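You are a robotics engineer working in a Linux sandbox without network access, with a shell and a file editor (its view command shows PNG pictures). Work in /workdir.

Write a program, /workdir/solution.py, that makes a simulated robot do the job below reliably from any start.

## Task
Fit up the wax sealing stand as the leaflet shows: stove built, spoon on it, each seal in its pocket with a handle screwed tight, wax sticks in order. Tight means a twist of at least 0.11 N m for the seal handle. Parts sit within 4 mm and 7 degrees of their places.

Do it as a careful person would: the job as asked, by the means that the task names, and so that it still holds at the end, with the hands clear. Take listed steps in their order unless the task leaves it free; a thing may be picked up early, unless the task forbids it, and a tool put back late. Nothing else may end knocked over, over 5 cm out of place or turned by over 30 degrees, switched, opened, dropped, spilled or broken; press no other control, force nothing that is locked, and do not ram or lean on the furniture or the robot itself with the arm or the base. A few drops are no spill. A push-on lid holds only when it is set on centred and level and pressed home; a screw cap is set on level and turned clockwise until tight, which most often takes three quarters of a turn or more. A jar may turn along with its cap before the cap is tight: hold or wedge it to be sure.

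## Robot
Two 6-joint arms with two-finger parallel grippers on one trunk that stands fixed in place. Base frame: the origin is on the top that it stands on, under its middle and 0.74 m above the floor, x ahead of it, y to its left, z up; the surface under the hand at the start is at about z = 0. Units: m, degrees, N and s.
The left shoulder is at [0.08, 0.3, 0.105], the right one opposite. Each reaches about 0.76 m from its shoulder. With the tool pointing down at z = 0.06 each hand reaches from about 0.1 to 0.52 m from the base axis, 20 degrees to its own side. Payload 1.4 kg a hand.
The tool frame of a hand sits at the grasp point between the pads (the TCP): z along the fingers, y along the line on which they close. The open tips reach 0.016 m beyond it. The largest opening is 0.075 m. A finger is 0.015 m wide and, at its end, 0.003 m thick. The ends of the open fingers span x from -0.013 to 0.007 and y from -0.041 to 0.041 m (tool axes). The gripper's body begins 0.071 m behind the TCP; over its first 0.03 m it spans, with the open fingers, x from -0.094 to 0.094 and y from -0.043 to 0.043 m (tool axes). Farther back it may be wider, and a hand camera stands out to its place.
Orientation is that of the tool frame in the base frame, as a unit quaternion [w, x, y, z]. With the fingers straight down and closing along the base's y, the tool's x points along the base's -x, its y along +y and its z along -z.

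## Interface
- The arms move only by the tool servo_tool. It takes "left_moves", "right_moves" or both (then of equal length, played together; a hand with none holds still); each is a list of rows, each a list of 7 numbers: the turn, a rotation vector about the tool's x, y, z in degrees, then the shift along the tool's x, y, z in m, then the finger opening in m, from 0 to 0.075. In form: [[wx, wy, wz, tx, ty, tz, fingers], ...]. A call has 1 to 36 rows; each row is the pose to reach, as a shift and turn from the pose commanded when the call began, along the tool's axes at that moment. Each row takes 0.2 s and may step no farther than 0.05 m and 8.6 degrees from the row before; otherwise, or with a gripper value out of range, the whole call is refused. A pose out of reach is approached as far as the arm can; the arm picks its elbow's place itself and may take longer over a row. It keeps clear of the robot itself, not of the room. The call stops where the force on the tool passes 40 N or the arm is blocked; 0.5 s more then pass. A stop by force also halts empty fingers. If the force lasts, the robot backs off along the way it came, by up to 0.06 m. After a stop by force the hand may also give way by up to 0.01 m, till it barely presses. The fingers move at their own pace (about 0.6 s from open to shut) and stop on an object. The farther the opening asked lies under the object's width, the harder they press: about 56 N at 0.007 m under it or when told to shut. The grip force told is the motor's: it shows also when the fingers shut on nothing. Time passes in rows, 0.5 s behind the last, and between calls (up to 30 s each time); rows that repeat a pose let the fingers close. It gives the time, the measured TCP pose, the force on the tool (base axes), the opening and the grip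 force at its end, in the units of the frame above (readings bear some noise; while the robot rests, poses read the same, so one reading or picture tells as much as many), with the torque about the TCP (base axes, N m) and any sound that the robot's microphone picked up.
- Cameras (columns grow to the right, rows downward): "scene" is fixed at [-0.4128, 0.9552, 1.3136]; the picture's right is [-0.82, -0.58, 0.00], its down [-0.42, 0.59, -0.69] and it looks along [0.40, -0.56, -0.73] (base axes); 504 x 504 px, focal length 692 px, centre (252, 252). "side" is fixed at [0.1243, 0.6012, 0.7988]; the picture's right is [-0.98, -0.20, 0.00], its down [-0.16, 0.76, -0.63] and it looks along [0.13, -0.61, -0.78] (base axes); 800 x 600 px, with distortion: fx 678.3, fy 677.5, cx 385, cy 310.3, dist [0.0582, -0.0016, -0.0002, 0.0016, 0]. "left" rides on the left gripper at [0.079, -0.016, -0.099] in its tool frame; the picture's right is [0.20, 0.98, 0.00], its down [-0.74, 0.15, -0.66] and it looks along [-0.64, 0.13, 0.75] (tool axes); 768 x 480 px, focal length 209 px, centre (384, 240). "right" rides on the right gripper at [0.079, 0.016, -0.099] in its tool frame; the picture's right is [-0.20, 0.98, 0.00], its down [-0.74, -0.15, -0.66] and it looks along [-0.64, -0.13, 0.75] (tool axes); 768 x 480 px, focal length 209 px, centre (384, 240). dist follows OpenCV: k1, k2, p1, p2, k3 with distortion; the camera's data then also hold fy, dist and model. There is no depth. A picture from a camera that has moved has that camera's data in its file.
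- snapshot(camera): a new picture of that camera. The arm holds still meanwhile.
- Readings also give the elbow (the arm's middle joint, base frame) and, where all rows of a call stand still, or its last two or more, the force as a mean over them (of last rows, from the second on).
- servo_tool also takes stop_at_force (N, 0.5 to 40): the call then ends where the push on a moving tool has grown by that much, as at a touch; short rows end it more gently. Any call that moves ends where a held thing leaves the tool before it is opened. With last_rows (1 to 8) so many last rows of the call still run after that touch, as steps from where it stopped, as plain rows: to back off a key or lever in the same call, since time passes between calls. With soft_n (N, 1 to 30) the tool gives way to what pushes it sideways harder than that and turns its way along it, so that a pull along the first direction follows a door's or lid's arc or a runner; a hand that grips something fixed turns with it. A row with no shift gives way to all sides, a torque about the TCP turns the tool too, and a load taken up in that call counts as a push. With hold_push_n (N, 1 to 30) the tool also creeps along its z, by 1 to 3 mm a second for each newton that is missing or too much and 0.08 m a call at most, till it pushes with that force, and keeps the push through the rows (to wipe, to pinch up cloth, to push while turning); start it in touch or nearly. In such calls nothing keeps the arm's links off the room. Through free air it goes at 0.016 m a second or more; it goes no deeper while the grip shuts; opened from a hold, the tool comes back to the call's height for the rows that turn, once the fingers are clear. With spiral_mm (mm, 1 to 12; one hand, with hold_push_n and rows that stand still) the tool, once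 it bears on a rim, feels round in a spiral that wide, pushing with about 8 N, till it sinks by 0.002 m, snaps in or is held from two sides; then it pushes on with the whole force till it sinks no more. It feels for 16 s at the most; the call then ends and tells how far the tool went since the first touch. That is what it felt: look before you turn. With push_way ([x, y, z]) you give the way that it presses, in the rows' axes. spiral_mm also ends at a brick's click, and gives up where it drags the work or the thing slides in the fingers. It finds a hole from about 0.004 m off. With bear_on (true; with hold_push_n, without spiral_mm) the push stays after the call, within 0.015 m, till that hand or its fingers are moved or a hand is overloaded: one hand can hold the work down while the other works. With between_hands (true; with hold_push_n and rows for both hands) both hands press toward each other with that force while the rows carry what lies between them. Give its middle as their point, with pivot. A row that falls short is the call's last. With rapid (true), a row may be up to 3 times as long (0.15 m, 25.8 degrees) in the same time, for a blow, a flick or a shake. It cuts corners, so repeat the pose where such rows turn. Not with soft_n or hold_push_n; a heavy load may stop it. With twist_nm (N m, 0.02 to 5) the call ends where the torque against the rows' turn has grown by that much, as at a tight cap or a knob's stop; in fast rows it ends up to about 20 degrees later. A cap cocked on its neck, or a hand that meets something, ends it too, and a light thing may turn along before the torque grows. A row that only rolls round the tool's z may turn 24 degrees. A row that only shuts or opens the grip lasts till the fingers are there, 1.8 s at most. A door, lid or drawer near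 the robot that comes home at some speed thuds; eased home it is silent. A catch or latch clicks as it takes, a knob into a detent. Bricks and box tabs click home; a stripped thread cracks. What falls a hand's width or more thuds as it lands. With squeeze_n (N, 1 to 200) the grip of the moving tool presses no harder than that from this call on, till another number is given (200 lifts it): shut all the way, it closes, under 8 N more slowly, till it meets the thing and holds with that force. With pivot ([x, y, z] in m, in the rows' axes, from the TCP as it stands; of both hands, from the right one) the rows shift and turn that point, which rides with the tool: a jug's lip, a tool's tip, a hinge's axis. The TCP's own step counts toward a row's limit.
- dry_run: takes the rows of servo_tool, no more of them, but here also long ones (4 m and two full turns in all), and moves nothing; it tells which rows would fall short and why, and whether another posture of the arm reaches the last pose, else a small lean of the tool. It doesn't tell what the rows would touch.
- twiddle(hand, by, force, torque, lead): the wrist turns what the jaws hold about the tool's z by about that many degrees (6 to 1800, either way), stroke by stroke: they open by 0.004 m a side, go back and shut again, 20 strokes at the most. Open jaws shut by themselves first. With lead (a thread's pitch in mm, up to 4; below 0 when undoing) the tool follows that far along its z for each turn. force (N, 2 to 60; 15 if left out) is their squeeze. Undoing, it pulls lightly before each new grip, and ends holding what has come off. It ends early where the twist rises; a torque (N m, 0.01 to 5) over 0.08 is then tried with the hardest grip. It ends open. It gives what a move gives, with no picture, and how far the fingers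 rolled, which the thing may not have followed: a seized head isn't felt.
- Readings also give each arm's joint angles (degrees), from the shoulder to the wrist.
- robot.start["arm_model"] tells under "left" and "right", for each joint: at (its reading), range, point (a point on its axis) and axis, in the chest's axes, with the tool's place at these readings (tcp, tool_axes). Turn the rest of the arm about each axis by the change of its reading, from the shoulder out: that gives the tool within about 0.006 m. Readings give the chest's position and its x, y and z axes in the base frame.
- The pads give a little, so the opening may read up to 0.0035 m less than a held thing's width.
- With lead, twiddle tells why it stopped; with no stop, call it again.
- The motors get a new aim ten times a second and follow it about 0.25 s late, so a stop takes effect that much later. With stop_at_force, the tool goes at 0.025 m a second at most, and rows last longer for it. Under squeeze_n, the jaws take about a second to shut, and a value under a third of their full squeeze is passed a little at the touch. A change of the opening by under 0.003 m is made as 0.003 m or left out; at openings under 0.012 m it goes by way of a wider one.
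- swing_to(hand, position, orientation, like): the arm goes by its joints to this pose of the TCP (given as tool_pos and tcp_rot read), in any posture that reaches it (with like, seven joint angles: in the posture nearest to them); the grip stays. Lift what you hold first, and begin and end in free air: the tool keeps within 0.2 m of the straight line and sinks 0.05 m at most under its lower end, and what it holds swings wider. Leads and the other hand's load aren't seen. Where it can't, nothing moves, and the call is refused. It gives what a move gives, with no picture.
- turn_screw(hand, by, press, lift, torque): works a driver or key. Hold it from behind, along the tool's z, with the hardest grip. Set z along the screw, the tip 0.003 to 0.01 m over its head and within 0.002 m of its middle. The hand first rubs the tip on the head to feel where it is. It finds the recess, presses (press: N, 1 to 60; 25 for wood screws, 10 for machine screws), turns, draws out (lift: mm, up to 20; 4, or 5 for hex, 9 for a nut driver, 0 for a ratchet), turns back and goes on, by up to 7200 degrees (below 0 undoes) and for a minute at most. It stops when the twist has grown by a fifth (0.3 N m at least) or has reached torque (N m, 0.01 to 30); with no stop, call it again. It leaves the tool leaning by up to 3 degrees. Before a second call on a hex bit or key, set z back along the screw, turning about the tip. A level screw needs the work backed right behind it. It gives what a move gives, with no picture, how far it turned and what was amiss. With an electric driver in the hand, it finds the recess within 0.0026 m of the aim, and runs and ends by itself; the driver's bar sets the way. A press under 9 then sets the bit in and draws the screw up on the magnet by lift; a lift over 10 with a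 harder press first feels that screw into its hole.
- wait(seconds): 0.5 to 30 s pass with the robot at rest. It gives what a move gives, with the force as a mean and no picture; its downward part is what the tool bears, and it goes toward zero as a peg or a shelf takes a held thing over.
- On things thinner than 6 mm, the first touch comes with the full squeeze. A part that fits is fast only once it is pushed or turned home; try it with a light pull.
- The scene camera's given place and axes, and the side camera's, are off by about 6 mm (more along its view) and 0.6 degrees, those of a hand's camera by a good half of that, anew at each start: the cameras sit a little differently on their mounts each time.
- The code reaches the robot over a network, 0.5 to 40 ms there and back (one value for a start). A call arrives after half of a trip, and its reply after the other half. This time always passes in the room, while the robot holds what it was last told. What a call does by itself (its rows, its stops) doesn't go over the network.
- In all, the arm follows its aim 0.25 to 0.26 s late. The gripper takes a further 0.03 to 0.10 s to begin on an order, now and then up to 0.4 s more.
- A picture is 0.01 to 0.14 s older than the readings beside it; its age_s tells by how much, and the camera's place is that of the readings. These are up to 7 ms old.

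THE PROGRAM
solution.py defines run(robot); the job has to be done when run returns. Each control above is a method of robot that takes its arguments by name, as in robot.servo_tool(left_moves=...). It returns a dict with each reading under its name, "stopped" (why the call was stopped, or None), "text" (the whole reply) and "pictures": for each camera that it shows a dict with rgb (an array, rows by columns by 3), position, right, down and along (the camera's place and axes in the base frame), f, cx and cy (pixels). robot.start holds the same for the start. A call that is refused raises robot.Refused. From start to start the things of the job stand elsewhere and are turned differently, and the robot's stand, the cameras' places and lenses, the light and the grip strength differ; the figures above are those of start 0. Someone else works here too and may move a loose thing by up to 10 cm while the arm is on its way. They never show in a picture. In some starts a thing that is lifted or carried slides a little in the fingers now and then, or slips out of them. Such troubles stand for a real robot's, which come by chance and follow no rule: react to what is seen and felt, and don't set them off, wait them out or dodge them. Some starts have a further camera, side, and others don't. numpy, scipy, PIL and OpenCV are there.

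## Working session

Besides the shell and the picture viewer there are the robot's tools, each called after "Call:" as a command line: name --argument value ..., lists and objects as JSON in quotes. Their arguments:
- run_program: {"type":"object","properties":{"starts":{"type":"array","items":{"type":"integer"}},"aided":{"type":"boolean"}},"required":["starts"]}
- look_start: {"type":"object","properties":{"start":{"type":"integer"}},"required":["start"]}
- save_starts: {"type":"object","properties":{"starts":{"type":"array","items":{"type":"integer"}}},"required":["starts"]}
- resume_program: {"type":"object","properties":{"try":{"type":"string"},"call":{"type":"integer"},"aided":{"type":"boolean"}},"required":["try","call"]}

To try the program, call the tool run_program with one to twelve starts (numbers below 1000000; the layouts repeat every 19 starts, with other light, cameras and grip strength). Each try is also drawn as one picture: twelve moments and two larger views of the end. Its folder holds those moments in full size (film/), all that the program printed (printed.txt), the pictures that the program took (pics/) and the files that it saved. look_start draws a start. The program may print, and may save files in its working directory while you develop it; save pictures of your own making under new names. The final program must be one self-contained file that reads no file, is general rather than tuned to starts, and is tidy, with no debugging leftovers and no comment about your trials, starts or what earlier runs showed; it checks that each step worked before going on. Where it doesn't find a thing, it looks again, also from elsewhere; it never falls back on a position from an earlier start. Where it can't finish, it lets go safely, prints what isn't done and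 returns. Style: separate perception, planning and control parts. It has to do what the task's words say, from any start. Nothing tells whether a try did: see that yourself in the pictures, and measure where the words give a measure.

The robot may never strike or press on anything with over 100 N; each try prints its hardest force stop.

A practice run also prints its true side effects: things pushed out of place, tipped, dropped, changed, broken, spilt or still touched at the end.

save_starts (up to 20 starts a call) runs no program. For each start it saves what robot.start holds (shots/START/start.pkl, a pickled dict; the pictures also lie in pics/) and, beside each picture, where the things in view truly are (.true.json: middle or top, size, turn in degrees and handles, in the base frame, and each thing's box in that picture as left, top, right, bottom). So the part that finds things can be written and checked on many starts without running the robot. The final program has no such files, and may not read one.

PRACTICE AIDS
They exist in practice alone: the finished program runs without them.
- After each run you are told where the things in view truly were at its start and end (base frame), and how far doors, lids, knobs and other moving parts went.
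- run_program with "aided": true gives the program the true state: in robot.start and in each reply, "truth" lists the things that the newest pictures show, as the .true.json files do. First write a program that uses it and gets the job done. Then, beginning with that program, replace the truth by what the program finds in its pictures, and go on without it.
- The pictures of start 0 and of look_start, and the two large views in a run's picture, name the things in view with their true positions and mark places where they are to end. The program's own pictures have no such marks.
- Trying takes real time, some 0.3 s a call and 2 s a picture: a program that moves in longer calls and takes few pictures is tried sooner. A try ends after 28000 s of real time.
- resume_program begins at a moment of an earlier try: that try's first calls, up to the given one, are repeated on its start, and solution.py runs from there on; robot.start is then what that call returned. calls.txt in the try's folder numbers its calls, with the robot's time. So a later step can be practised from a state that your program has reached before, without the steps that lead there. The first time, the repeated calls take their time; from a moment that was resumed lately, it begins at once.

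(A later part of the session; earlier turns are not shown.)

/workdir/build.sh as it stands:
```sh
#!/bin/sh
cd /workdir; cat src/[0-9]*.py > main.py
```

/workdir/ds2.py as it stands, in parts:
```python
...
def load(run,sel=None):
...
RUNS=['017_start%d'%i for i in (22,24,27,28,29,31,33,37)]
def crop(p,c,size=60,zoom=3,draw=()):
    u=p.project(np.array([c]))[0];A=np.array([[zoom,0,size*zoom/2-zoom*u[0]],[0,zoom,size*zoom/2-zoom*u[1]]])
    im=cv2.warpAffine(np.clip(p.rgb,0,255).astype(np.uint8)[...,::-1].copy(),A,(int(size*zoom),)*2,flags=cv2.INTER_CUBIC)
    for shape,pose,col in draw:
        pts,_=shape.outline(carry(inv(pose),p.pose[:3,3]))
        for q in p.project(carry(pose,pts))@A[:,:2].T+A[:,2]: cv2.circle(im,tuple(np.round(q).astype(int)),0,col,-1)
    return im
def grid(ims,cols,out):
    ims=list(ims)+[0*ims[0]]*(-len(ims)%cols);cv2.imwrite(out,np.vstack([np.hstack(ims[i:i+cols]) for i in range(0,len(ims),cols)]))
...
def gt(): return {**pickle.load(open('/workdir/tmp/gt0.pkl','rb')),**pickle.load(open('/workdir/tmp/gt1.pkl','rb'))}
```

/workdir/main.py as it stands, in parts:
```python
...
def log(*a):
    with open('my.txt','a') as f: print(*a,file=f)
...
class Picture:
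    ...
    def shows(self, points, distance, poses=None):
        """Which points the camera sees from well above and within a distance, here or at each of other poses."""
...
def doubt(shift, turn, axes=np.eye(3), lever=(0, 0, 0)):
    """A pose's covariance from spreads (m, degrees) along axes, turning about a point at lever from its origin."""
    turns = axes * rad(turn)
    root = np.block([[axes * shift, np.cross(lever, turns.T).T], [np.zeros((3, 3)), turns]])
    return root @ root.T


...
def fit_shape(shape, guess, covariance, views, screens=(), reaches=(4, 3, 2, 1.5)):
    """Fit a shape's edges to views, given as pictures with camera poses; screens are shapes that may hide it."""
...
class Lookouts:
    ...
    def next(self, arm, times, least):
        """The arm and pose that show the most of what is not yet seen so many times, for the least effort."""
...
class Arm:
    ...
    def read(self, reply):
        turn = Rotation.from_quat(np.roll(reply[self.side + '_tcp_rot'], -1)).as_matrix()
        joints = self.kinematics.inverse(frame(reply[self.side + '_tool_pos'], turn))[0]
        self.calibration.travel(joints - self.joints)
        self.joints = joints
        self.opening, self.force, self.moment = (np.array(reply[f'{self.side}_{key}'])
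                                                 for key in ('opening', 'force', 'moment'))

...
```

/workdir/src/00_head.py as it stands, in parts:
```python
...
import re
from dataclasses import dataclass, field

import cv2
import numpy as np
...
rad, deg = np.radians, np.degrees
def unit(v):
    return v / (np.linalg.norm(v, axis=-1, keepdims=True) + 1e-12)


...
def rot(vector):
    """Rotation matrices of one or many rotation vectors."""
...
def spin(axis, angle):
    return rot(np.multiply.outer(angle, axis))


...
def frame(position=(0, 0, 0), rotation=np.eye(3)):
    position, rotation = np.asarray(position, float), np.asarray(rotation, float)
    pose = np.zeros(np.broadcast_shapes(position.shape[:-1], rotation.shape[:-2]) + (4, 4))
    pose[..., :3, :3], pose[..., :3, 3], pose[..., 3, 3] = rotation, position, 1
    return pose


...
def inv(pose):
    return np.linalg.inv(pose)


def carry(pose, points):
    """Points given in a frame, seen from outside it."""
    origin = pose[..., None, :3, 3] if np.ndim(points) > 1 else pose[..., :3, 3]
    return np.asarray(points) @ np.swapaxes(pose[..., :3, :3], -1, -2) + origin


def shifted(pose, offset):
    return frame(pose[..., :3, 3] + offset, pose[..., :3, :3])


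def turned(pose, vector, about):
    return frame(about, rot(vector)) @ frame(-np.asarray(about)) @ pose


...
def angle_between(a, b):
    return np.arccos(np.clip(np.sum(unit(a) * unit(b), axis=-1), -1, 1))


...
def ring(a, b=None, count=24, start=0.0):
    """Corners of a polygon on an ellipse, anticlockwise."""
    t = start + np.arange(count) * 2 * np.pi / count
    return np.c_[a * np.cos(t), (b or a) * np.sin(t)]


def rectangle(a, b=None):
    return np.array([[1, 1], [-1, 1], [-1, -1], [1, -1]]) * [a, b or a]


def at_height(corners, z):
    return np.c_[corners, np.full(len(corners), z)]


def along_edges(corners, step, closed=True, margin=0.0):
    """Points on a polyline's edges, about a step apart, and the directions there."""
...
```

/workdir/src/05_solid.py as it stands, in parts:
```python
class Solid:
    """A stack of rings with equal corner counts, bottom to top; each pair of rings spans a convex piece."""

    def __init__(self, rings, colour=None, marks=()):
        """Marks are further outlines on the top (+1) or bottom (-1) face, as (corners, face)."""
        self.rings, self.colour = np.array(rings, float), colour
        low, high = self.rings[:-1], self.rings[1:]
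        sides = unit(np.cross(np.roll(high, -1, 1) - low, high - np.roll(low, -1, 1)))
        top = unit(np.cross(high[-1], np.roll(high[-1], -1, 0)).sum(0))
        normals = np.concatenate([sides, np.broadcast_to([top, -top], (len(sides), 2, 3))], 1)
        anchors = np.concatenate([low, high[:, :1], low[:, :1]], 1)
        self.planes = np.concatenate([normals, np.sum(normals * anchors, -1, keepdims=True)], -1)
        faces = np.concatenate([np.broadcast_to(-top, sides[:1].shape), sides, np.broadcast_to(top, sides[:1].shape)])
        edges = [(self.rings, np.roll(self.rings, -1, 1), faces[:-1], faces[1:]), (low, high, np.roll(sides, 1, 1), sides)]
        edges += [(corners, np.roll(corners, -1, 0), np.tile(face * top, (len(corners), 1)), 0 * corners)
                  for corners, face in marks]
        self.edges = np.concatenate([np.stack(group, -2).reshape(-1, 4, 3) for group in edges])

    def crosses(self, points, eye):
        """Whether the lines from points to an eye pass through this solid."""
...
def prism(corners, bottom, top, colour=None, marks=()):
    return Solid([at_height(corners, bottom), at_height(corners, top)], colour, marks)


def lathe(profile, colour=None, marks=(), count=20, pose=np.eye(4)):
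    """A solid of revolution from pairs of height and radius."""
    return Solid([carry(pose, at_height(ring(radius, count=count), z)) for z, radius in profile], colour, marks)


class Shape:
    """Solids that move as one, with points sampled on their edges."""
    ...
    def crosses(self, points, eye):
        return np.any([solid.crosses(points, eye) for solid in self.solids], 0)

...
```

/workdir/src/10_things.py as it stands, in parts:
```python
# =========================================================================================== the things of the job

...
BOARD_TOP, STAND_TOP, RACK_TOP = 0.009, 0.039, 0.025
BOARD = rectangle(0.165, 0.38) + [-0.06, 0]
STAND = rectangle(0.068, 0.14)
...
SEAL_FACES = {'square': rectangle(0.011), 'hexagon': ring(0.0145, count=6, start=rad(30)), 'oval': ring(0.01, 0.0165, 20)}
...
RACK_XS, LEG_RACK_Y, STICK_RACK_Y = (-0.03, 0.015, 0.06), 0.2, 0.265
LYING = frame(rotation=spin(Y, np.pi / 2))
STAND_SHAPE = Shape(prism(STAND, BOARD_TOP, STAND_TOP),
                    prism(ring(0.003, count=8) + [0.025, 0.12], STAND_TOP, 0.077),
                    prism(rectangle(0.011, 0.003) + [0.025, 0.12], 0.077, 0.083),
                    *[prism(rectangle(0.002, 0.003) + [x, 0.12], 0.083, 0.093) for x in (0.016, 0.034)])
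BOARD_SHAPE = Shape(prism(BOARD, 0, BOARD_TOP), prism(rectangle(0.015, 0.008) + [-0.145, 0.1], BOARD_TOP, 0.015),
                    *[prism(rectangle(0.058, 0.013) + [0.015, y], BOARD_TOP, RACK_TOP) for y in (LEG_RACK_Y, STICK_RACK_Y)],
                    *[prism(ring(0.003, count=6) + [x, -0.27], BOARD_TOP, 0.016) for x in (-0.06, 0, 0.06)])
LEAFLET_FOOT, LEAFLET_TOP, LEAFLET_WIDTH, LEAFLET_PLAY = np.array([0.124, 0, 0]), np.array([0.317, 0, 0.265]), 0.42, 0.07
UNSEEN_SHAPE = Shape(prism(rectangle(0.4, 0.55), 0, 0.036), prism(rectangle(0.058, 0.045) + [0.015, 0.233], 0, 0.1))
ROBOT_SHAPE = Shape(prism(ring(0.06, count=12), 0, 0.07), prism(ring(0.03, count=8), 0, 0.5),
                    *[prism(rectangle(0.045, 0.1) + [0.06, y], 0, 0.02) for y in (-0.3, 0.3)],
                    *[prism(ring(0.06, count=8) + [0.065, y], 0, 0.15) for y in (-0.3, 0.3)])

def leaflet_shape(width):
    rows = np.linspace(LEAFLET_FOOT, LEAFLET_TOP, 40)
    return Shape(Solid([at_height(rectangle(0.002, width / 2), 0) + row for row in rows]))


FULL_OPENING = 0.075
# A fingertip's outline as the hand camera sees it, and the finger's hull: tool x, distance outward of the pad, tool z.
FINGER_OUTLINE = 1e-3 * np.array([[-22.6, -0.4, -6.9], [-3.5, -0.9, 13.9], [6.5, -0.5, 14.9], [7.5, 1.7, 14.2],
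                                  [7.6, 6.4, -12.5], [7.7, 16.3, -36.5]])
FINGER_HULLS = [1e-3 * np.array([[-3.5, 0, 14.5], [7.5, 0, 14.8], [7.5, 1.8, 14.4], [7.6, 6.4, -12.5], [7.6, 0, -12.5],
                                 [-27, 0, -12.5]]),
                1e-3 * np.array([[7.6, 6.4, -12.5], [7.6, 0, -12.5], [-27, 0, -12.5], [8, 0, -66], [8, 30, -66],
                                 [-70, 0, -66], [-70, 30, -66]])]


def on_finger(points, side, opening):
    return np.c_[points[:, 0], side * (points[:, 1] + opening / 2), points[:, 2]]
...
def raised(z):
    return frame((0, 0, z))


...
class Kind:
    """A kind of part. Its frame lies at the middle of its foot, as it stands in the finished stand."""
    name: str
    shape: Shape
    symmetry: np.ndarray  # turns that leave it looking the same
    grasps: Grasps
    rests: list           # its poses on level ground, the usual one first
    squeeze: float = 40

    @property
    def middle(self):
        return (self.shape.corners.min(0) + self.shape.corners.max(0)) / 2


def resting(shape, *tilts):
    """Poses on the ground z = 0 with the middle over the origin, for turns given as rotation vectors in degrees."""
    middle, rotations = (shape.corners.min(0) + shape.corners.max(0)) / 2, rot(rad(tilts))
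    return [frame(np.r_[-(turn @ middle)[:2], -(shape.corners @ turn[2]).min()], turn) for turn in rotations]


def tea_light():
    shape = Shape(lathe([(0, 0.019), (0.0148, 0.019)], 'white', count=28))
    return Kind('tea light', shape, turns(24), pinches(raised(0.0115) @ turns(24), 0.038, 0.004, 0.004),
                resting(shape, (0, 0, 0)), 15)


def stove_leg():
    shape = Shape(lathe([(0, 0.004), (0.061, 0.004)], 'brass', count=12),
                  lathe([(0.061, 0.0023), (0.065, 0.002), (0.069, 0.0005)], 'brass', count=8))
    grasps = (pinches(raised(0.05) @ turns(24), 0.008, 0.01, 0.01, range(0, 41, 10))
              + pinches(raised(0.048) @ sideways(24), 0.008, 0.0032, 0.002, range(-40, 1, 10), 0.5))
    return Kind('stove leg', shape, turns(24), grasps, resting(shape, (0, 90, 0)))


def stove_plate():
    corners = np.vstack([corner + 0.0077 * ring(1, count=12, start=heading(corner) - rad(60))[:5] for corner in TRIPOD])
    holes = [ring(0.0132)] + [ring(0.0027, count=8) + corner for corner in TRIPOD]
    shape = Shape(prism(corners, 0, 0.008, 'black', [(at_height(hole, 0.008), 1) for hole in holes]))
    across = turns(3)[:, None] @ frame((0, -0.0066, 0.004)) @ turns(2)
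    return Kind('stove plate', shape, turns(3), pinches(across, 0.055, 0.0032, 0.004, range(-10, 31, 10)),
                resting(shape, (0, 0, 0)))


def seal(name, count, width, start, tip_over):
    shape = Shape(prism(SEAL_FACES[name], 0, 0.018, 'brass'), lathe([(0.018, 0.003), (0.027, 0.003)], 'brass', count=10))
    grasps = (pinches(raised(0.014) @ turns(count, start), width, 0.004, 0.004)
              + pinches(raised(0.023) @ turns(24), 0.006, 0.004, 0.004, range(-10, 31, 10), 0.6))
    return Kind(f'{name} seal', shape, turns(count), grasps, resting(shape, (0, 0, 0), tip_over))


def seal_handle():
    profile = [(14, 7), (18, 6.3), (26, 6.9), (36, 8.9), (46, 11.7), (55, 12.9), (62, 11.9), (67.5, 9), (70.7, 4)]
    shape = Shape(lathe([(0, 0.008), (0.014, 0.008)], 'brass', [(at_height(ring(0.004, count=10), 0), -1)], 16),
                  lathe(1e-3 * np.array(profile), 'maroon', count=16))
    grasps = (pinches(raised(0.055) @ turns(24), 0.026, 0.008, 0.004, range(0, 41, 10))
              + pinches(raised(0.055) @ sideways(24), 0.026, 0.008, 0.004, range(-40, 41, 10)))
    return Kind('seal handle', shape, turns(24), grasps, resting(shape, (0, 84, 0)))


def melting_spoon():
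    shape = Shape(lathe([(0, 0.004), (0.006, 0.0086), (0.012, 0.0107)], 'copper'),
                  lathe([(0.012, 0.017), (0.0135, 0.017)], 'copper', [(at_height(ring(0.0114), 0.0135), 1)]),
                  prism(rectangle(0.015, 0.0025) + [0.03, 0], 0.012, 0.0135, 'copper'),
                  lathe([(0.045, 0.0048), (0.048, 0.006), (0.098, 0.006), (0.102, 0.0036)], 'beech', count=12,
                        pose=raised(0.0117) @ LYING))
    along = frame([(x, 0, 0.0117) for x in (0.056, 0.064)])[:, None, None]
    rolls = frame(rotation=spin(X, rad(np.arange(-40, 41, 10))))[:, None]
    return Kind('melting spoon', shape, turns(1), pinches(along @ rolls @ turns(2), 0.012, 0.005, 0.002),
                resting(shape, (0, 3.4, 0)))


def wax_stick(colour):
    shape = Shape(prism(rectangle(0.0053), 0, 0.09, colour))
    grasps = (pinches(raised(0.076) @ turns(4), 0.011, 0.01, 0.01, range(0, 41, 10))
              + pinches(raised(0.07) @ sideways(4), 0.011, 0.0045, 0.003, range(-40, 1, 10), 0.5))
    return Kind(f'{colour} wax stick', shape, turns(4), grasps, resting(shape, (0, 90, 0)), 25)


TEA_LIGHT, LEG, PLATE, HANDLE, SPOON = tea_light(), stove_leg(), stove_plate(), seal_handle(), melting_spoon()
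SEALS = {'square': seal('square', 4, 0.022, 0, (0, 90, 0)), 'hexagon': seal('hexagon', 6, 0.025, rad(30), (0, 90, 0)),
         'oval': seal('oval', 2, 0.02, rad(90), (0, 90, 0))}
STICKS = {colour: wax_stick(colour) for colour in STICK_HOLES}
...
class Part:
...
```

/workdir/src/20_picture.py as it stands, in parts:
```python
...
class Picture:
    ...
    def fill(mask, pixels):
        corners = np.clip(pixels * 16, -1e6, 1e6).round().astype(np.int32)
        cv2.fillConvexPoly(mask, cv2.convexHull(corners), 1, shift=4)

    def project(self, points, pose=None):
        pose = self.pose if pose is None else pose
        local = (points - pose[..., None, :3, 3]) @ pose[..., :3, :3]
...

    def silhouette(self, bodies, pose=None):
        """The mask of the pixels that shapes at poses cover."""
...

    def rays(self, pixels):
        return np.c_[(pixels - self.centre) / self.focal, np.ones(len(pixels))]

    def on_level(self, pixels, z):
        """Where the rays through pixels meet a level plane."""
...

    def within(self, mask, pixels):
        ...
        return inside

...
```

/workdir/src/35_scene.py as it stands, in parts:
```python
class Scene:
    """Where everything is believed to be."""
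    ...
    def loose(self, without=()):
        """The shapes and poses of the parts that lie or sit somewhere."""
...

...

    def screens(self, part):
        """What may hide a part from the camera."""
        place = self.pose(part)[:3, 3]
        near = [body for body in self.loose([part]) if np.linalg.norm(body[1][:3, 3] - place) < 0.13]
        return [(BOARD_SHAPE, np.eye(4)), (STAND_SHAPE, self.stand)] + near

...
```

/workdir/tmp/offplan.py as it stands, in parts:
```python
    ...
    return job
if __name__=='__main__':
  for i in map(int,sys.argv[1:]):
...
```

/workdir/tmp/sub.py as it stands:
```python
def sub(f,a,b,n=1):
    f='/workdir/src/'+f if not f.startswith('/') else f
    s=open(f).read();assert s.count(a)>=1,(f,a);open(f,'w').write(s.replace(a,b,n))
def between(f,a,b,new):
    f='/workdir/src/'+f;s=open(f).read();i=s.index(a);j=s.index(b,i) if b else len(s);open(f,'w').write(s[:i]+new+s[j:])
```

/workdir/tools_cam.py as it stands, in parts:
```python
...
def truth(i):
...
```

```bash
cd /workdir && cat > tmp/lf.py <<'E'
import tools_cam,numpy as np,glob,pickle
np.set_printoptions(suppress=True,precision=3)
print(sorted({t['name'] for i in range(19) for t in tools_cam.truth(i)}))
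for d in sorted(glob.glob('runs/0*/log.pkl')):
    try: L=pickle.load(open(d,'rb'))
    except Exception as e: continue
    T={t['name']:t for n,k,r in L for t in r.get('truth',[])}
    lf=[t for n,t in T.items() if 'eaflet' in n or 'nstruc' in n]
    if lf and 'sealing stand' in T: print(d,np.array(T['sealing stand']['centre']),np.array(lf[0]['centre'])-T['sealing stand']['centre'],lf[0]['size'],lf[0]['yaw'])
print(sorted(T))
E
./py tmp/lf.py; ls *.py; cat tmp/v2.py | head -30
```

```text
['hexagon seal', 'melting spoon', 'oval seal', 'seal handle', 'sealing stand', 'sealing wax stick', 'square seal', 'stove leg', 'stove plate', 'tea light', 'wax sealing stand leaflet']
runs/011_start0/log.pkl [ 0.357 -0.01   0.051] [0.224 0.004 0.082] [0.42, 0.193, 0.265] -91.0
runs/015_start0/log.pkl [ 0.356 -0.009  0.051] [0.225 0.003 0.082] [0.42, 0.193, 0.265] -91.0
runs/017_start28/log.pkl [ 0.357 -0.01   0.051] [0.22  0.    0.082] [0.42, 0.193, 0.265] -90.0
runs/017_start29/log.pkl [ 0.407 -0.01   0.051] [0.22  0.    0.082] [0.42, 0.193, 0.265] -90.0
runs/017_start33/log.pkl [ 0.407 -0.06   0.051] [0.219 0.024 0.082] [0.42, 0.193, 0.265] -91.0
['blue work board', 'hexagon seal', 'melting spoon', 'oval seal', 'seal handle', 'sealing stand', 'sealing wax stick', 'square seal', 'stove leg', 'stove plate', 'tea light']
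ana1.py
ana2.py
ba.py
ba_run.py
dev.py
ds2.py
errm.py
errm2.py
fing.py
fing2.py
fixd.py
kin.py
loc0.py
loc_run.py
main.py
mkds.py
orth.py
replay.py
shp.py
solution.py
t1.py
tools_cam.py
tools_mont.py
xp.py
from ds2 import *
from scipy.optimize import minimize
import warnings;warnings.simplefilter('ignore')
ims=[]
for r in RUNS+['015']:
    P,T=load(r,range(30));P=[p for p in P if p.located]
    def views(x0,ang,ys,ss):
        W=x0*X+ss[...,None]*np.array([np.cos(ang),0,np.sin(ang)])+ys[...,None]*Y;out=[];w=W.reshape(-1,3)
        for p in P:
            ok=(p.within(p.free,p.project(w))&((w-p.pose[:3,3])@p.pose[:3,2]>.02)&(unit(w-p.pose[:3,3])@[np.sin(ang),0,-np.cos(ang)]>.35));ok[ok]=~STAND_SHAPE.solids[0].crosses(w[ok],p.pose[:3,3]) if ok.any() else []
            v=cv2.remap(p.brightness,p.project(w).reshape(*ys.shape,2).astype(np.float32),None,cv2.INTER_LINEAR);ok=ok.reshape(ys.shape)
            m=ok.astype(np.float32);v=v-cv2.GaussianBlur(v*m,(0,0),8)/(cv2.GaussianBlur(m,(0,0),8)+1e-6);out.append(np.where(ok,v,np.nan))
        return np.array(out)
    g=np.meshgrid(np.arange(.19,-.19,-.004),np.arange(.3,.02,-.004))
    def cost(z):
        V=views(z[0]/1e3,rad(z[1]),*g);n=np.isfinite(V).sum(0);s=np.nansum(V,0);q=np.nansum(V**2,0)
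        return -((s**2-q).sum())/((n-1).clip(0)*q).sum()
    b=min([(cost([x,a]),x,a) for x in (115,125,135,145) for a in (50,55,60,65)]);o=minimize(cost,b[1:],method='Nelder-Mead',options=dict(maxfev=40,initial_simplex=np.array(b[1:])+[[0,0],[3,0],[0,2]]));print(r,o.x,o.fun,flush=True)
    V=views(o.x[0]/1e3,rad(o.x[1]),*np.meshgrid(np.arange(.33,-.33,-.0015),np.arange(.36,-.02,-.0015)));ims.append(np.clip(128+300*np.nan_to_num(np.nanmedian(V,0)),0,255).astype(np.uint8))
grid(ims,3,'tmp/m.png')
```

```bash
cd /workdir && cat tmp/col2.py | head -40; cat > tmp/v3.py <<'E'
from ds2 import *
G=gt();ims=[]
for r in RUNS:
    P,T=load(r)
    for name in ('tea light','melting spoon'):
      for n,c,pose,sup in G[r]:
        if n!=name: continue
        V=sorted([p for p in P if p.shows(np.array([c]),.35)[0]],key=lambda p:np.linalg.norm(p.pose[:3,3]-c))
        print(r,n,(c*1e3).round(),len(V),[round(np.linalg.norm(p.pose[:3,3]-c),2) for p in V])
        ims+=[crop(p,c,75,2) if name=='tea light' else crop(p,c,150,1) for p in (V[0],V[len(V)//2],V[-1])]
grid(ims,6,'tmp/m.png')
E
./py tmp/v3.py
```

```text
import pickle,numpy as np
np.set_printoptions(precision=2,suppress=True)
S=pickle.load(open('tmp/col.pkl','rb'))
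for k,v in S.items():
    L=np.log(v+6);n=L[:,:3]-L[:,3:];f=np.c_[n[:,0]-n[:,1],n[:,2]-n[:,1],n[:,1]]
    print(k,np.median(f,0),(np.percentile(f,84,0)-np.percentile(f,16,0))/2)
017_start22 tea light [-224.  184.   16.] 4 [np.float64(0.19), np.float64(0.21), np.float64(0.24), np.float64(0.31)]
017_start22 melting spoon [-147.  -58.   16.] 5 [np.float64(0.16), np.float64(0.2), np.float64(0.24), np.float64(0.25), np.float64(0.28)]
017_start24 tea light [-197.  282.   16.] 3 [np.float64(0.2), np.float64(0.22), np.float64(0.27)]
017_start24 melting spoon [-181.  176.   15.] 4 [np.float64(0.15), np.float64(0.19), np.float64(0.2), np.float64(0.25)]
017_start27 tea light [-190.  118.   16.] 5 [np.float64(0.21), np.float64(0.22), np.float64(0.22), np.float64(0.27), np.float64(0.3)]
017_start27 melting spoon [-226. -112.   12.] 5 [np.float64(0.21), np.float64(0.22), np.float64(0.24), np.float64(0.31), np.float64(0.31)]
017_start28 tea light [-210.  253.   16.] 5 [np.float64(0.14), np.float64(0.2), np.float64(0.25), np.float64(0.31), np.float64(0.32)]
017_start28 melting spoon [-172.  -52.   16.] 3 [np.float64(0.16), np.float64(0.2), np.float64(0.25)]
017_start29 tea light [-107.  320.   16.] 4 [np.float64(0.17), np.float64(0.22), np.float64(0.25), np.float64(0.29)]
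017_start29 melting spoon [-221.  173.   13.] 2 [np.float64(0.21), np.float64(0.21)]
017_start31 tea light [-127.  173.   16.] 6 [np.float64(0.14), np.float64(0.16), np.float64(0.21), np.float64(0.24), np.float64(0.26), np.float64(0.32)]
017_start31 melting spoon [-187.  280.   16.] 4 [np.float64(0.18), np.float64(0.2), np.float64(0.25), np.float64(0.33)]
017_start33 tea light [-231.  116.   14.] 3 [np.float64(0.21), np.float64(0.21), np.float64(0.24)]
017_start33 melting spoon [-234.  -63.    7.] 6 [np.float64(0.19), np.float64(0.2), np.float64(0.24), np.float64(0.25), np.float64(0.32), np.float64(0.33)]
017_start37 tea light [-223.   37.   16.] 5 [np.float64(0.17), np.float64(0.19), np.float64(0.24), np.float64(0.25), np.float64(0.3)]
017_start37 melting spoon [-216.  204.   12.] 4 [np.float64(0.14), np.float64(0.19), np.float64(0.23), np.float64(0.28)]
```

View /workdir/tmp/m.png

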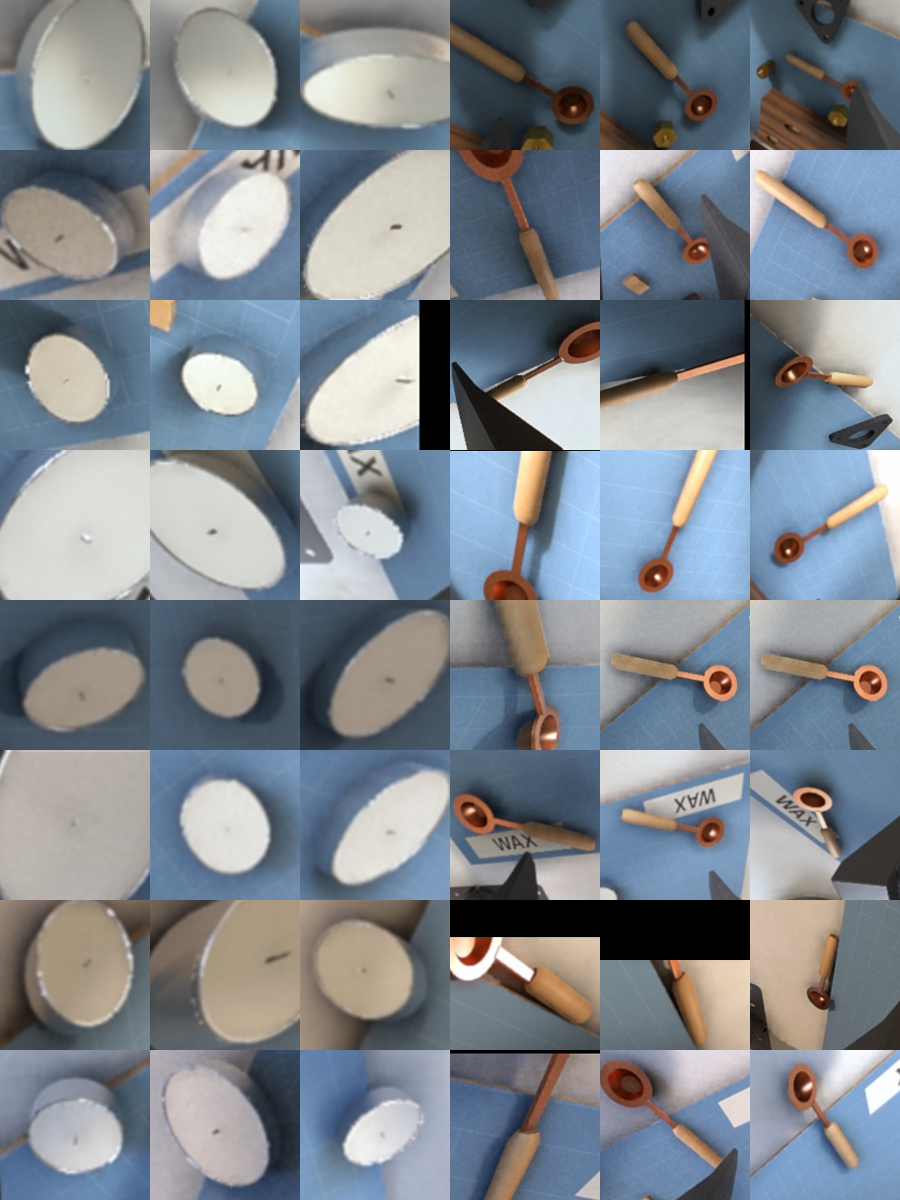

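```bash
cd /workdir && cat > tmp/e1.py <<'E'
from sub import *
# leaflet
between('10_things.py','LEAFLET_FOOT,','UNSEEN_SHAPE',
'''BOARD_LABEL = rectangle(0.02, 0.06) + [-0.205, 0.305]
LEAFLET_FOOT, LEAFLET_TOP, LEAFLET_BACK = np.array([0.12, 0, 0]), np.array([0.272, 0, 0.265]), 0.32
LEAFLET_WIDTH, LEAFLET_PLAY, LEAFLET_DRAWING = 0.42, 0.07, np.array([-0.172, -0.032])  # the dark view from above, in y
''')
between('10_things.py','def leaflet_shape','FULL_OPENING',
'''def leaflet_shape(width):
    rows = np.linspace(LEAFLET_FOOT, LEAFLET_TOP, 40)
    return Shape(Solid([at_height(rectangle((LEAFLET_BACK - x) / 2, width / 2) + [(LEAFLET_BACK + x) / 2, 0], z)
                        for x, _, z in rows]))


# Colours against the board's, as the logarithms of red over green, green, and blue over green: means and spreads.
COLOURS = {'board': ([0, 0, 0], [0.06, 0.35, 0.06]), 'white': ([0.24, 0.45, -0.21], [0.06, 0.3, 0.08]),
           'walnut': ([0.49, -0.66, -0.37], [0.08, 0.35, 0.1]), 'brass': ([0.5, -0.2, -0.93], [0.16, 0.5, 0.28]),
           'copper': ([0.78, -0.5, -0.59], [0.2, 0.6, 0.19]), 'beech': ([0.45, 0.1, -0.48], [0.08, 0.3, 0.1]),
           'black': ([0.2, -0.75, -0.1], [0.06, 0.35, 0.06]), 'maroon': ([0.85, -0.75, -0.15], [0.18, 0.3, 0.09]),
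           'red': ([1.34, -0.98, -0.14], [0.25, 0.35, 0.13]), 'green': ([-0.4, -0.51, -0.49], [0.26, 0.3, 0.12]),
           'blue': ([-0.15, -0.51, 0.43], [0.19, 0.3, 0.14])}
TINT = {name: number for number, name in enumerate([*COLOURS, 'rim', 'hidden'])}

''')
sub('10_things.py','''    rests: list           # its poses on level ground, the usual one first
''','''    rests: np.ndarray     # its poses on level ground, the usual one first
    spots: np.ndarray     # points in it, each with the tint that shows there
''')
sub('10_things.py','''    return [frame(np.r_[-(turn @ middle)[:2], -(shape.corners @ turn[2]).min()], turn) for turn in rotations]
''','''    return np.array([frame(np.r_[-(turn @ middle)[:2], -(shape.corners @ turn[2]).min()], turn) for turn in rotations])


def spots(**groups):
    return np.vstack([np.c_[points, np.full(len(points), TINT[colour])] for colour, points in groups.items()])


def hoops(*profile, count=4):
    """Points on rings, given as pairs of height and radius."""
    return np.vstack([at_height(ring(radius, count=count, start=k), z) for k, (z, radius) in enumerate(profile)])
''')
sub('10_things.py',"resting(shape, (0, 0, 0)), 15)","resting(shape, (0, 0, 0)), spots(white=hoops((0.0145, 0.0155), (0.0145, 0.008), count=7),\n                                                 rim=hoops((0.0148, 0.0187), count=16)), 15)")
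sub('10_things.py',"grasps, resting(shape, (0, 90, 0)))","grasps, resting(shape, (0, 90, 0)),\n                spots(brass=np.outer(np.linspace(0.003, 0.06, 16), Z)))")
sub('10_things.py',"""range(-10, 31, 10)),
                resting(shape, (0, 0, 0)))""","""range(-10, 31, 10)),
                resting(shape, (0, 0, 0), (180, 0, 0)), spots(black=at_height(along_edges(0.88 * corners, 0.009)[0], 0.006)))""")
sub('10_things.py',"grasps, resting(shape, (0, 0, 0), tip_over))","""grasps, resting(shape, (0, 0, 0), tip_over),
                spots(brass=np.vstack([at_height(along_edges(0.8 * SEAL_FACES[name], 0.009)[0][::1 + 2 * (count == 2)], z)
                                       for z in (0.003, 0.016)] + [[0.021 * Z, 0.025 * Z]])))""")
sub('10_things.py',"grasps, resting(shape, (0, 84, 0)))","""grasps, resting(shape, (0, 84, 0)),
                spots(brass=hoops((0.003, 0.005), (0.01, 0.005)),
                      maroon=hoops((0.02, 0.004), (0.032, 0.006), (0.044, 0.009), (0.055, 0.01), (0.066, 0.006))))""")
sub('10_things.py',"resting(shape, (0, 3.4, 0)))","""resting(shape, (0, 3.4, 0)),
                spots(copper=np.vstack([hoops((0.013, 0.014), count=10), [(x, 0, 0.013) for x in (0.022, 0.03, 0.038)]]),
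                      beech=carry(raised(0.0117) @ LYING, hoops(*[(z, 0.003) for z in np.linspace(0.049, 0.098, 7)], count=2))))""")
sub('10_things.py',"resting(shape, (0, 90, 0)), 25)","resting(shape, (0, 90, 0)),\n                spots(**{colour: hoops(*[(z, 0.003) for z in np.linspace(0.004, 0.087, 9)], count=2)}), 25)")
sub('10_things.py',"'brass', count=12),\n                  lathe([(0.061","count=12),\n                  lathe([(0.061")
import re
f='/workdir/src/10_things.py';s=open(f).read()
s=re.sub(r", '(white|brass|black|maroon|copper|beech)'(?=[,)])",'',s).replace('0, 0.09, colour))','0, 0.09))');open(f,'w').write(s)
f='/workdir/src/05_solid.py';s=open(f).read()
s=s.replace('colour=None, ','').replace('self.rings, self.colour = np.array(rings, float), colour','self.rings = np.array(rings, float)').replace(', colour, marks',', marks');open(f,'w').write(s)
E
./py tmp/e1.py
cat > src/37_find.py <<'E'
class Finder:
    """Finds parts in located pictures: their colours suggest poses, and their edges settle them."""

    def __init__(self, scene, pictures, without=()):
        self.scene, self.pictures, self.draws = scene, pictures, np.random.default_rng(len(pictures))
        self.grounds = [self.empty_ground(picture) for picture in pictures]
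        self.claim(scene.loose(without))

    def empty_ground(self, picture):
        """The tint that each pixel would have with no parts about."""
        ground = np.full(picture.hand.shape, TINT['white'], np.uint8)
        ground[picture.patch(at_height(BOARD, BOARD_TOP))] = TINT['board']
        ground[picture.patch(at_height(BOARD_LABEL, BOARD_TOP))] = TINT['white']
        ground[picture.silhouette([(STAND_SHAPE, self.scene.stand)]) > 0] = TINT['walnut']
        hidden = cv2.morphologyEx(ground, cv2.MORPH_GRADIENT, np.ones((3, 3))) | 1 - picture.free
        hidden |= picture.silhouette([(FITTINGS_SHAPE, np.eye(4)), (ROBOT_SHAPE, self.scene.robot), self.scene.leaflet])
        hidden[[0, -1]], hidden[:, [0, -1]] = 1, 1
        ground[(hidden > 0) | ~picture.patch(at_height(ring(0.3) + picture.pose[:2, 3], 0))] = TINT['hidden']
        return ground

    def claim(self, bodies):
        for picture, ground in zip(self.pictures, self.grounds):
            ground[cv2.dilate(picture.silhouette(bodies), np.ones((3, 3))) > 0] = TINT['hidden']

    def votes(self, kind, poses):
        """For each pose and spot, the sum of the pictures' votes for it, and the number of pictures that see it."""
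        points, tints = carry(poses, kind.spots[:, :3]), kind.spots[:, 3]
        total, count = np.zeros((2, *points.shape[:2]))
        for picture, ground in zip(self.pictures, self.grounds):
            near = np.linalg.norm(poses[:, :2, 3] - picture.pose[:2, 3], axis=1) < 0.33
            pixels = np.clip(picture.project(points[near]).round(), 0, picture.size - 1).astype(int)
            seen, rim, behind = (image[pixels[..., 1], pixels[..., 0]] for image in (*picture.tints, ground))
            shown = (behind != TINT['hidden']) & ((behind != TINT['walnut']) | (points[near, :, 2] > STAND_TOP))
            votes = np.where(seen == tints, seen != behind, np.where(seen == behind, -1, -0.3))
            total[near] += shown * np.where(tints == TINT['rim'], 2.0 * rim - 1, votes)
            count[near] += shown
        return total, count

    def colour(self, kind, poses):
        """How well the colours bear out poses, from -1 to 1."""
        total, count = self.votes(kind, poses)
        return (total / (count + 0.3)).mean(1)

    def suggest(self, kind):
        """Resting poses that put one of the kind's spots on a pixel of its tint."""
        poses = [kind.stores]
        for (picture, ground), tint in itertools.product(zip(self.pictures, self.grounds), np.unique(kind.spots[:, 3])):
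            seen, rim = picture.tints
            marked = rim & (seen == TINT['white']) if tint == TINT['rim'] else (seen == tint) & (ground != tint)
            pixels = np.argwhere(marked & (ground != TINT['hidden']))
            if len(pixels):
                pixels = self.draws.choice(pixels, min(len(pixels), 6000 // len(self.pictures)))
                drawn = frame(rotation=spin(Z, self.draws.uniform(0, 2 * np.pi, len(pixels)))) @ self.draws.choice(kind.rests, len(pixels))
                spot = carry(drawn, self.draws.choice(kind.spots[kind.spots[:, 3] == tint, None, :3], len(pixels)))[:, 0]
                level = np.where(ground[tuple(pixels.T)] == TINT['walnut'], STAND_TOP, BOARD_TOP)
                place = picture.on_level(pixels[:, ::-1], (level + spot[:, 2])[:, None])
                poses.append(self.scene.dropped(kind, shifted(drawn, place - spot)))
        return np.concatenate(poses)

    def polish(self, kind, poses):
        """Shake poses, keeping for each what the colours like best."""
        for size in (1, 1, 0.6, 0.4, 0.2):
            steps = size * self.draws.normal(size=(60, len(poses), 6)) * np.r_[0.004, 0.004, 0, rad([7, 7, 12])]
            steps[0], steps[:30, :, 3:5] = 0, 0
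            middles = carry(poses, kind.middle)
            tries = frame(middles + steps[..., :3], rot(steps[..., 3:])) @ frame(-middles) @ poses
            tries = self.scene.dropped(kind, tries.reshape(-1, 4, 4))
            scores = (self.colour(kind, tries) - 0.15 * kind.lean(tries)).reshape(steps.shape[:2])
            poses = tries.reshape(-1, len(poses), 4, 4)[scores.argmax(0), np.arange(len(poses))]
        return poses

    def best(self, kind, poses, count):
        """The poses that the colours like best, no two of them alike."""
        scores, chosen = self.colour(kind, poses), []
        middles = carry(poses, kind.middle)
        while len(chosen) < count and scores.max(initial=-1) > 0.03:
            chosen.append(scores.argmax())
            scores[np.linalg.norm(middles - middles[chosen[-1]], axis=1) < 0.012] = -1
        return poses[chosen]

    def sighting(self, kind):
        """The likeliest pose of a part of a kind, and how sure it is; None if nothing looks like one."""
        poses = self.best(kind, self.suggest(kind), 10)
        poses = self.best(kind, self.polish(kind, poses), 3) if len(poses) else []
        found = []
        for pose in poses:
            middle = carry(pose, kind.middle)
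            pictures = sorted(self.pictures, key=lambda picture: -picture.sharpness(carry(pose, kind.spots[:, :3])))[:4]
            angles = rad(np.arange(-30, 31, 15)) if 1 < len(kind.symmetry) < 12 else [0]
            fits = [self.scene.fit(kind, turned(pose, angle * Z, middle), pictures[:2]) for angle in angles]
            fit = self.scene.fit(kind, max(fits, key=lambda fit: fit.support).pose, pictures)
            found.append((fit.support, self.colour(kind, fit.pose[None])[0], fit.pose))
        return max(found, key=lambda sighting: 2 * sighting[0] + sighting[1], default=None)

    def find(self, parts):
        """Give poses to those of some lost parts that the pictures show. Parts that look alike vie for a sighting."""
        for _, group in itertools.groupby(parts, lambda part: part.kind.name.split()[-1]):
            group = list(group)
            while group:
                sightings = [(self.sighting(kind), kind) for kind in dict.fromkeys(part.kind for part in group)]
                log('   sightings', [(k.name, s and np.round(100 * np.array(s[:2]))) for s, k in sightings])
                sightings = [(*sighting, kind) for sighting, kind in sightings if sighting and sighting[0] > 0.33 and sighting[1] > 0.15]
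                if not sightings:
                    break
                _, _, pose, kind = max(sightings, key=lambda sighting: 2 * sighting[0] + sighting[1])
                part = next(part for part in group if part.kind is kind)
                part.pose = pose
                group.remove(part)
                self.claim([(kind.shape, pose)])


E
cat > tmp/e2.py <<'E'
from sub import *
between('10_things.py','BOARD_SHAPE =','BOARD_LABEL','''FITTINGS_SHAPE = Shape(prism(rectangle(0.015, 0.008) + [-0.145, 0.1], 0, 0.015),
                       *[prism(rectangle(0.058, 0.013) + [0.015, y], 0, RACK_TOP) for y in (LEG_RACK_Y, STICK_RACK_Y)],
                       *[prism(ring(0.003, count=6) + [x, -0.27], 0, 0.016) for x in (-0.06, 0, 0.06)])
BOARD_SHAPE = Shape(prism(BOARD, 0, BOARD_TOP), *FITTINGS_SHAPE.solids)
''')
sub('10_things.py','''    squeeze: float = 40
''','''    squeeze: float = 40
    rack: float = None    # the y of the rack in which it is stored
''')
sub('10_things.py','''        return (self.shape.corners.min(0) + self.shape.corners.max(0)) / 2

''','''        return (self.shape.corners.min(0) + self.shape.corners.max(0)) / 2

    @property
    def stores(self):
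        return frame(np.reshape([(x, self.rack, BOARD_TOP) for x in RACK_XS if self.rack], (-1, 3)))

    @property
    def ups(self):
        """The directions in the part that point up when it rests on level ground or stands in its rack."""
        return (np.concatenate([self.rests, self.stores[:1]])[:, None] @ self.symmetry)[..., 2, :3].reshape(-1, 3)

    def lean(self, poses):
        """How far poses are tilted out of a level rest."""
        return np.arccos(np.clip((poses[..., 2, :3] @ self.ups.T).max(-1), -1, 1))

''')
sub('10_things.py',"16), Z)))","16), Z)), 40, LEG_RACK_Y)")
sub('10_things.py',"count=2)}), 25)","count=2)}), 25, STICK_RACK_Y)")
sub('00_head.py','import dataclass, field\n','import dataclass\nfrom functools import cached_property\n')
sub('20_picture.py','''    def rays(self''','''    def patch(self, corners):
        """The mask of the pixels that a flat convex outline covers."""
        points, mask = along_edges(corners, 0.002)[0], np.zeros_like(self.hand)
        points = points[(points - self.pose[:3, 3]) @ self.pose[:3, 2] > 0.005]
        if len(points):
            self.fill(mask, self.project(points))
        return mask > 0

    @cached_property
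    def tints(self):
        """Each pixel's colour class, and whether an edge runs there."""
        logs = np.log(self.rgb + 6)
        features = logs - logs[..., 1:2] * np.float32([1, 0, 1])
        board = self.patch(at_height(BOARD, BOARD_TOP)) & (self.blueness > 0.1) & (self.free > 0)
        features -= np.median(features[board] if board.any() else features[self.free > 0], 0)
        costs = [np.square((features - np.float32(mean)) / np.float32(spread)).sum(2) + np.float32(2 * np.log(spread).sum())
                 for mean, spread in COLOURS.values()]
        return np.argmin(costs, 0).astype(np.uint8), cv2.morphologyEx(self.brightness, cv2.MORPH_GRADIENT, np.ones((3, 3))) > 0.12

    def sharpness(self, points):
        """How well the picture shows some points: most of them, near, and from above."""
        rays = points - self.pose[:3, 3]
        shown = self.within(self.free, self.project(points)) & ~STAND_SHAPE.solids[0].crosses(points, self.pose[:3, 3])
        return shown.mean() ** 2 * np.sqrt(np.clip(-unit(rays)[:, 2], 0, 1)).mean() / np.linalg.norm(rays, axis=1).mean()

    def rays(self''')
between('35_scene.py','    def screens','# ======','''    def floor(self, points):
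        """The height of the table, the board or the stand under points."""
        on_board = ((points[..., :2] < BOARD[0]) & (points[..., :2] > BOARD[2])).all(-1)
        on_stand = (np.abs(carry(inv(self.stand), points)[..., :2]) < STAND[0]).all(-1)
        return np.where(on_stand, STAND_TOP, BOARD_TOP * on_board)

    def dropped(self, kind, poses):
        """Poses raised or lowered till the part touches the floor."""
        corners = carry(poses, kind.shape.corners[::1 + len(kind.shape.corners) // 60])
        return shifted(poses, (self.floor(corners) - corners[..., 2]).max(-1)[..., None] * Z)

    def screens(self, pose, without=()):
        """What may hide something at a pose from the camera."""
        near = [body for body in self.loose(without) if np.linalg.norm(body[1][:3, 3] - pose[:3, 3]) < 0.13]
        return [(FITTINGS_SHAPE, np.eye(4)), (STAND_SHAPE, self.stand)] + near

    def fit(self, kind, pose, pictures, without=()):
        """Fit a loose part to pictures: at rest on level ground, unless it fits clearly better when tilted."""
        def attempt(guess, height, tilt):
            covariance = doubt([0.003, 0.003, height], [tilt, tilt, 6], lever=guess[:3, :3] @ kind.middle)
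            return fit_shape(kind.shape, guess, covariance, [(picture, picture.pose) for picture in pictures], screens)

        screens, up = self.screens(pose, without), pose[:3, :3] @ kind.ups[np.argmax(kind.ups @ pose[2, :3])]
        level = self.dropped(kind, turned(pose, unit(np.cross(up, Z)) * angle_between(up, Z), carry(pose, kind.middle)))
        resting, tilted = attempt(level, 0.0005, 0.7), attempt(pose, 0.002, 4)
        return resting if resting.support > tilted.support - 0.05 else tilted

    def track(self, part, pictures):
        fit = self.fit(part.kind, part.pose, pictures, [part])
        part.pose = fit.pose
        return fit

    def place_leaflet(self, pictures):
        """Find how far the leaflet stands to the side, by the dark drawing near its foot."""
        ys = np.arange(-0.26, 0.06, 0.002)
        points = LEAFLET_FOOT + np.outer(np.linspace(0.12, 0.24, 6), LEAFLET_TOP - LEAFLET_FOOT)[:, None] + np.outer(ys, Y)
        shifts, contrasts = np.arange(-LEAFLET_PLAY, LEAFLET_PLAY, 0.002), []
        for picture, (edge, side) in itertools.product(pictures, zip(LEAFLET_DRAWING, (-1, 1))):
            pass


''')
E
./py tmp/e2.py; ./build.sh
cat > tmp/t_find.py <<'E'
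from ds2 import *
import time
G=gt()
def parts():
    return [Part(k) for k in [*STICKS.values(),*[LEG]*3,*[HANDLE]*3,SPOON,PLATE,TEA_LIGHT,*SEALS.values()]]
def scene_for(P,r):
    sc=Scene();sc.landmarks.stand=P[-1].meta['stand'];sc.unseen=[]
    L=pickle.load(open(glob.glob(f'/workdir/runs/{r}*')[0]+'/log.pkl','rb'))
    S=[t['centre'] for n,k,x in L for t in x.get('truth',[]) if t['name']=='sealing stand'][0];sc.robot=frame([-S[0],-S[1],0])
    sc.leaflet=leaflet_shape(.46),np.eye(4)
    return sc
if __name__=='__main__':
  if 'q' in sys.argv[1]: main.log=lambda *a:None
  for r in [RUNS[int(i)] for i in sys.argv[2:]]:
    P,T=load(r);P=[p for p in P if p.located]
    if 's' in sys.argv[1]: P=P[:int(open(f'runs/{r}/my.txt').read().split()[1])-2]
    sc=scene_for(P,r);sc.parts=parts();t0=time.time()
    Finder(sc,P).find(sc.parts);print(r,len(P),'%.0fs'%(time.time()-t0));out=[]
    for p in sc.parts:
        if p.pose is None: out.append(p.kind.name+' MISSING');continue
        c=carry(p.pose,p.kind.middle);n='sealing wax stick' if 'stick' in p.kind.name else p.kind.name
        t=min([t for t in T if t['name']==n],key=lambda t:np.linalg.norm(t['centre']-c),default=None)
        out.append('%s %s t%.0f/%s'%(p.kind.name[:3]+n[-3:],t and ((c-t['centre'])*1e3).round().astype(int),deg(p.kind.lean(p.pose)),t and t['tilt']))
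    print('  ',' | '.join(out),flush=True)
E
./py tmp/t_find.py v 0
```

```text
Traceback (most recent call last):
  File "/workdir/tmp/e2.py", line 58, in <module>
    between('35_scene.py','    def screens','# ======','''    def floor(self, points):
    ~~~~~~~^^^^^^^^^^^^^^^^^^^^^^^^^^^^^^^^^^^^^^^^^^^^^^^^^^^^^^^^^^^^^^^^^^^^^^^^^^^
  File "/workdir/tmp/sub.py", line 5, in between
    f='/workdir/src/'+f;s=open(f).read();i=s.index(a);j=s.index(b,i) if b else len(s);open(f,'w').write(s[:i]+new+s[j:])
                                                        ~~~~~~~^^^^^
ValueError: substring not found
Traceback (most recent call last):
  File "/workdir/tmp/t_find.py", line 18, in <module>
    Finder(sc,P).find(sc.parts);print(r,len(P),'%.0fs'%(time.time()-t0));out=[]
    ~~~~~~~~~~~~~~~~~^^^^^^^^^^
  File "/workdir/main.py", line 989, in find
    sightings = [(self.sighting(kind), kind) for kind in dict.fromkeys(part.kind for part in group)]
                  ~~~~~~~~~~~~~^^^^^^
  File "/workdir/main.py", line 972, in sighting
    poses = self.best(kind, self.suggest(kind), 10)
                            ~~~~~~~~~~~~^^^^^^
  File "/workdir/main.py", line 946, in suggest
    poses.append(self.scene.dropped(kind, shifted(drawn, place - spot)))
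                 ^^^^^^^^^^^^^^^^^^
AttributeError: 'Scene' object has no attribute 'dropped'
```

```bash
cd /workdir && cat > tmp/e3.py <<'E'
from sub import *
s=open('/workdir/tmp/e2.py').read()
s=s[s.index("between('35_scene.py'"):].replace("'# ======'","None")
i=s.index("        ys = np.arange(-0.26");j=s.index("''')",i)
s=s[:i]+'''        shifts = np.arange(-LEAFLET_PLAY, LEAFLET_PLAY, 0.002)
        ys = shifts[:, None, None] + LEAFLET_DRAWING[:, None] + np.outer([1, -1], [-0.006, 0.006])
        rows = LEAFLET_FOOT + np.outer(np.linspace(0.12, 0.24, 6), LEAFLET_TOP - LEAFLET_FOOT)
        points = (rows + np.multiply.outer(ys, Y)[..., None, :]).reshape(-1, 3)
        total, count = np.zeros((2, len(shifts), 2))
        for picture in pictures:
            pixels = picture.project(points)
            shown = picture.within(picture.free, pixels) & ~STAND_SHAPE.crosses(points, picture.pose[:3, 3])
            column, row = np.clip(pixels.round(), 0, picture.size - 1).astype(int).T
            values = np.where(shown, picture.brightness[row, column], np.nan).reshape(*ys.shape, -1)
            steps = values[:, :, 0] - values[:, :, 1]
            total, count = total + np.nansum(steps, -1), count + np.isfinite(steps).sum(-1)
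        contrast = (total / (count + 3)).min(1)
        log('leaflet', shifts[contrast.argmax()], contrast.max(), np.median(contrast))
        if contrast.max() > 0.4:
            self.leaflet = leaflet_shape(LEAFLET_WIDTH + 0.015), frame(shifts[contrast.argmax()] * Y)


'''+s[j:]
exec(s)
E
./py tmp/e3.py; ./build.sh; sed -i 's/    sc.leaflet=leaflet_shape(.46),np.eye(4)/    sc.place_leaflet(P)/' tmp/t_find.py; ./py tmp/t_find.py v 0
```

```text
leaflet 5.551115123125783e-17 0.8261570670387962 -0.04952688405990211
   sightings [('red wax stick', array([86.,  0.])), ('green wax stick', array([53., 56.])), ('blue wax stick', array([53., 56.]))]
   sightings [('red wax stick', array([86.,  0.])), ('green wax stick', array([49., 56.]))]
   sightings [('red wax stick', array([61., 49.]))]
   sightings [('stove leg', array([19., 94.]))]
   sightings [('seal handle', array([64., 82.]))]
   sightings [('seal handle', array([60., 86.]))]
   sightings [('seal handle', array([55., 78.]))]
   sightings [('melting spoon', array([78., 83.]))]
   sightings [('stove plate', array([78., 93.]))]
   sightings [('tea light', array([59., 67.]))]
   sightings [('square seal', array([43., 91.])), ('hexagon seal', array([68., 88.])), ('oval seal', array([73., 80.]))]
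   sightings [('square seal', array([56., 92.])), ('hexagon seal', array([68., 88.]))]
   sightings [('square seal', array([56., 92.]))]
017_start22 22 13s
   redick [0 0 0] t0/0 | greick [0 0 0] t0/0 | bluick [1 1 0] t0/0 | stove leg MISSING | stove leg MISSING | stove leg MISSING | seadle [1 1 0] t0/85 | seadle [0 0 0] t0/85 | seadle [0 0 0] t0/85 | meloon [ 1  0 -1] t1/4 | stoate [0 0 0] t0/0 | teaght [0 1 1] t0/0 | squeal [ 3  0 -3] t0/0 | hexeal [0 0 0] t0/0 | ovaeal [0 0 0] t0/0
```

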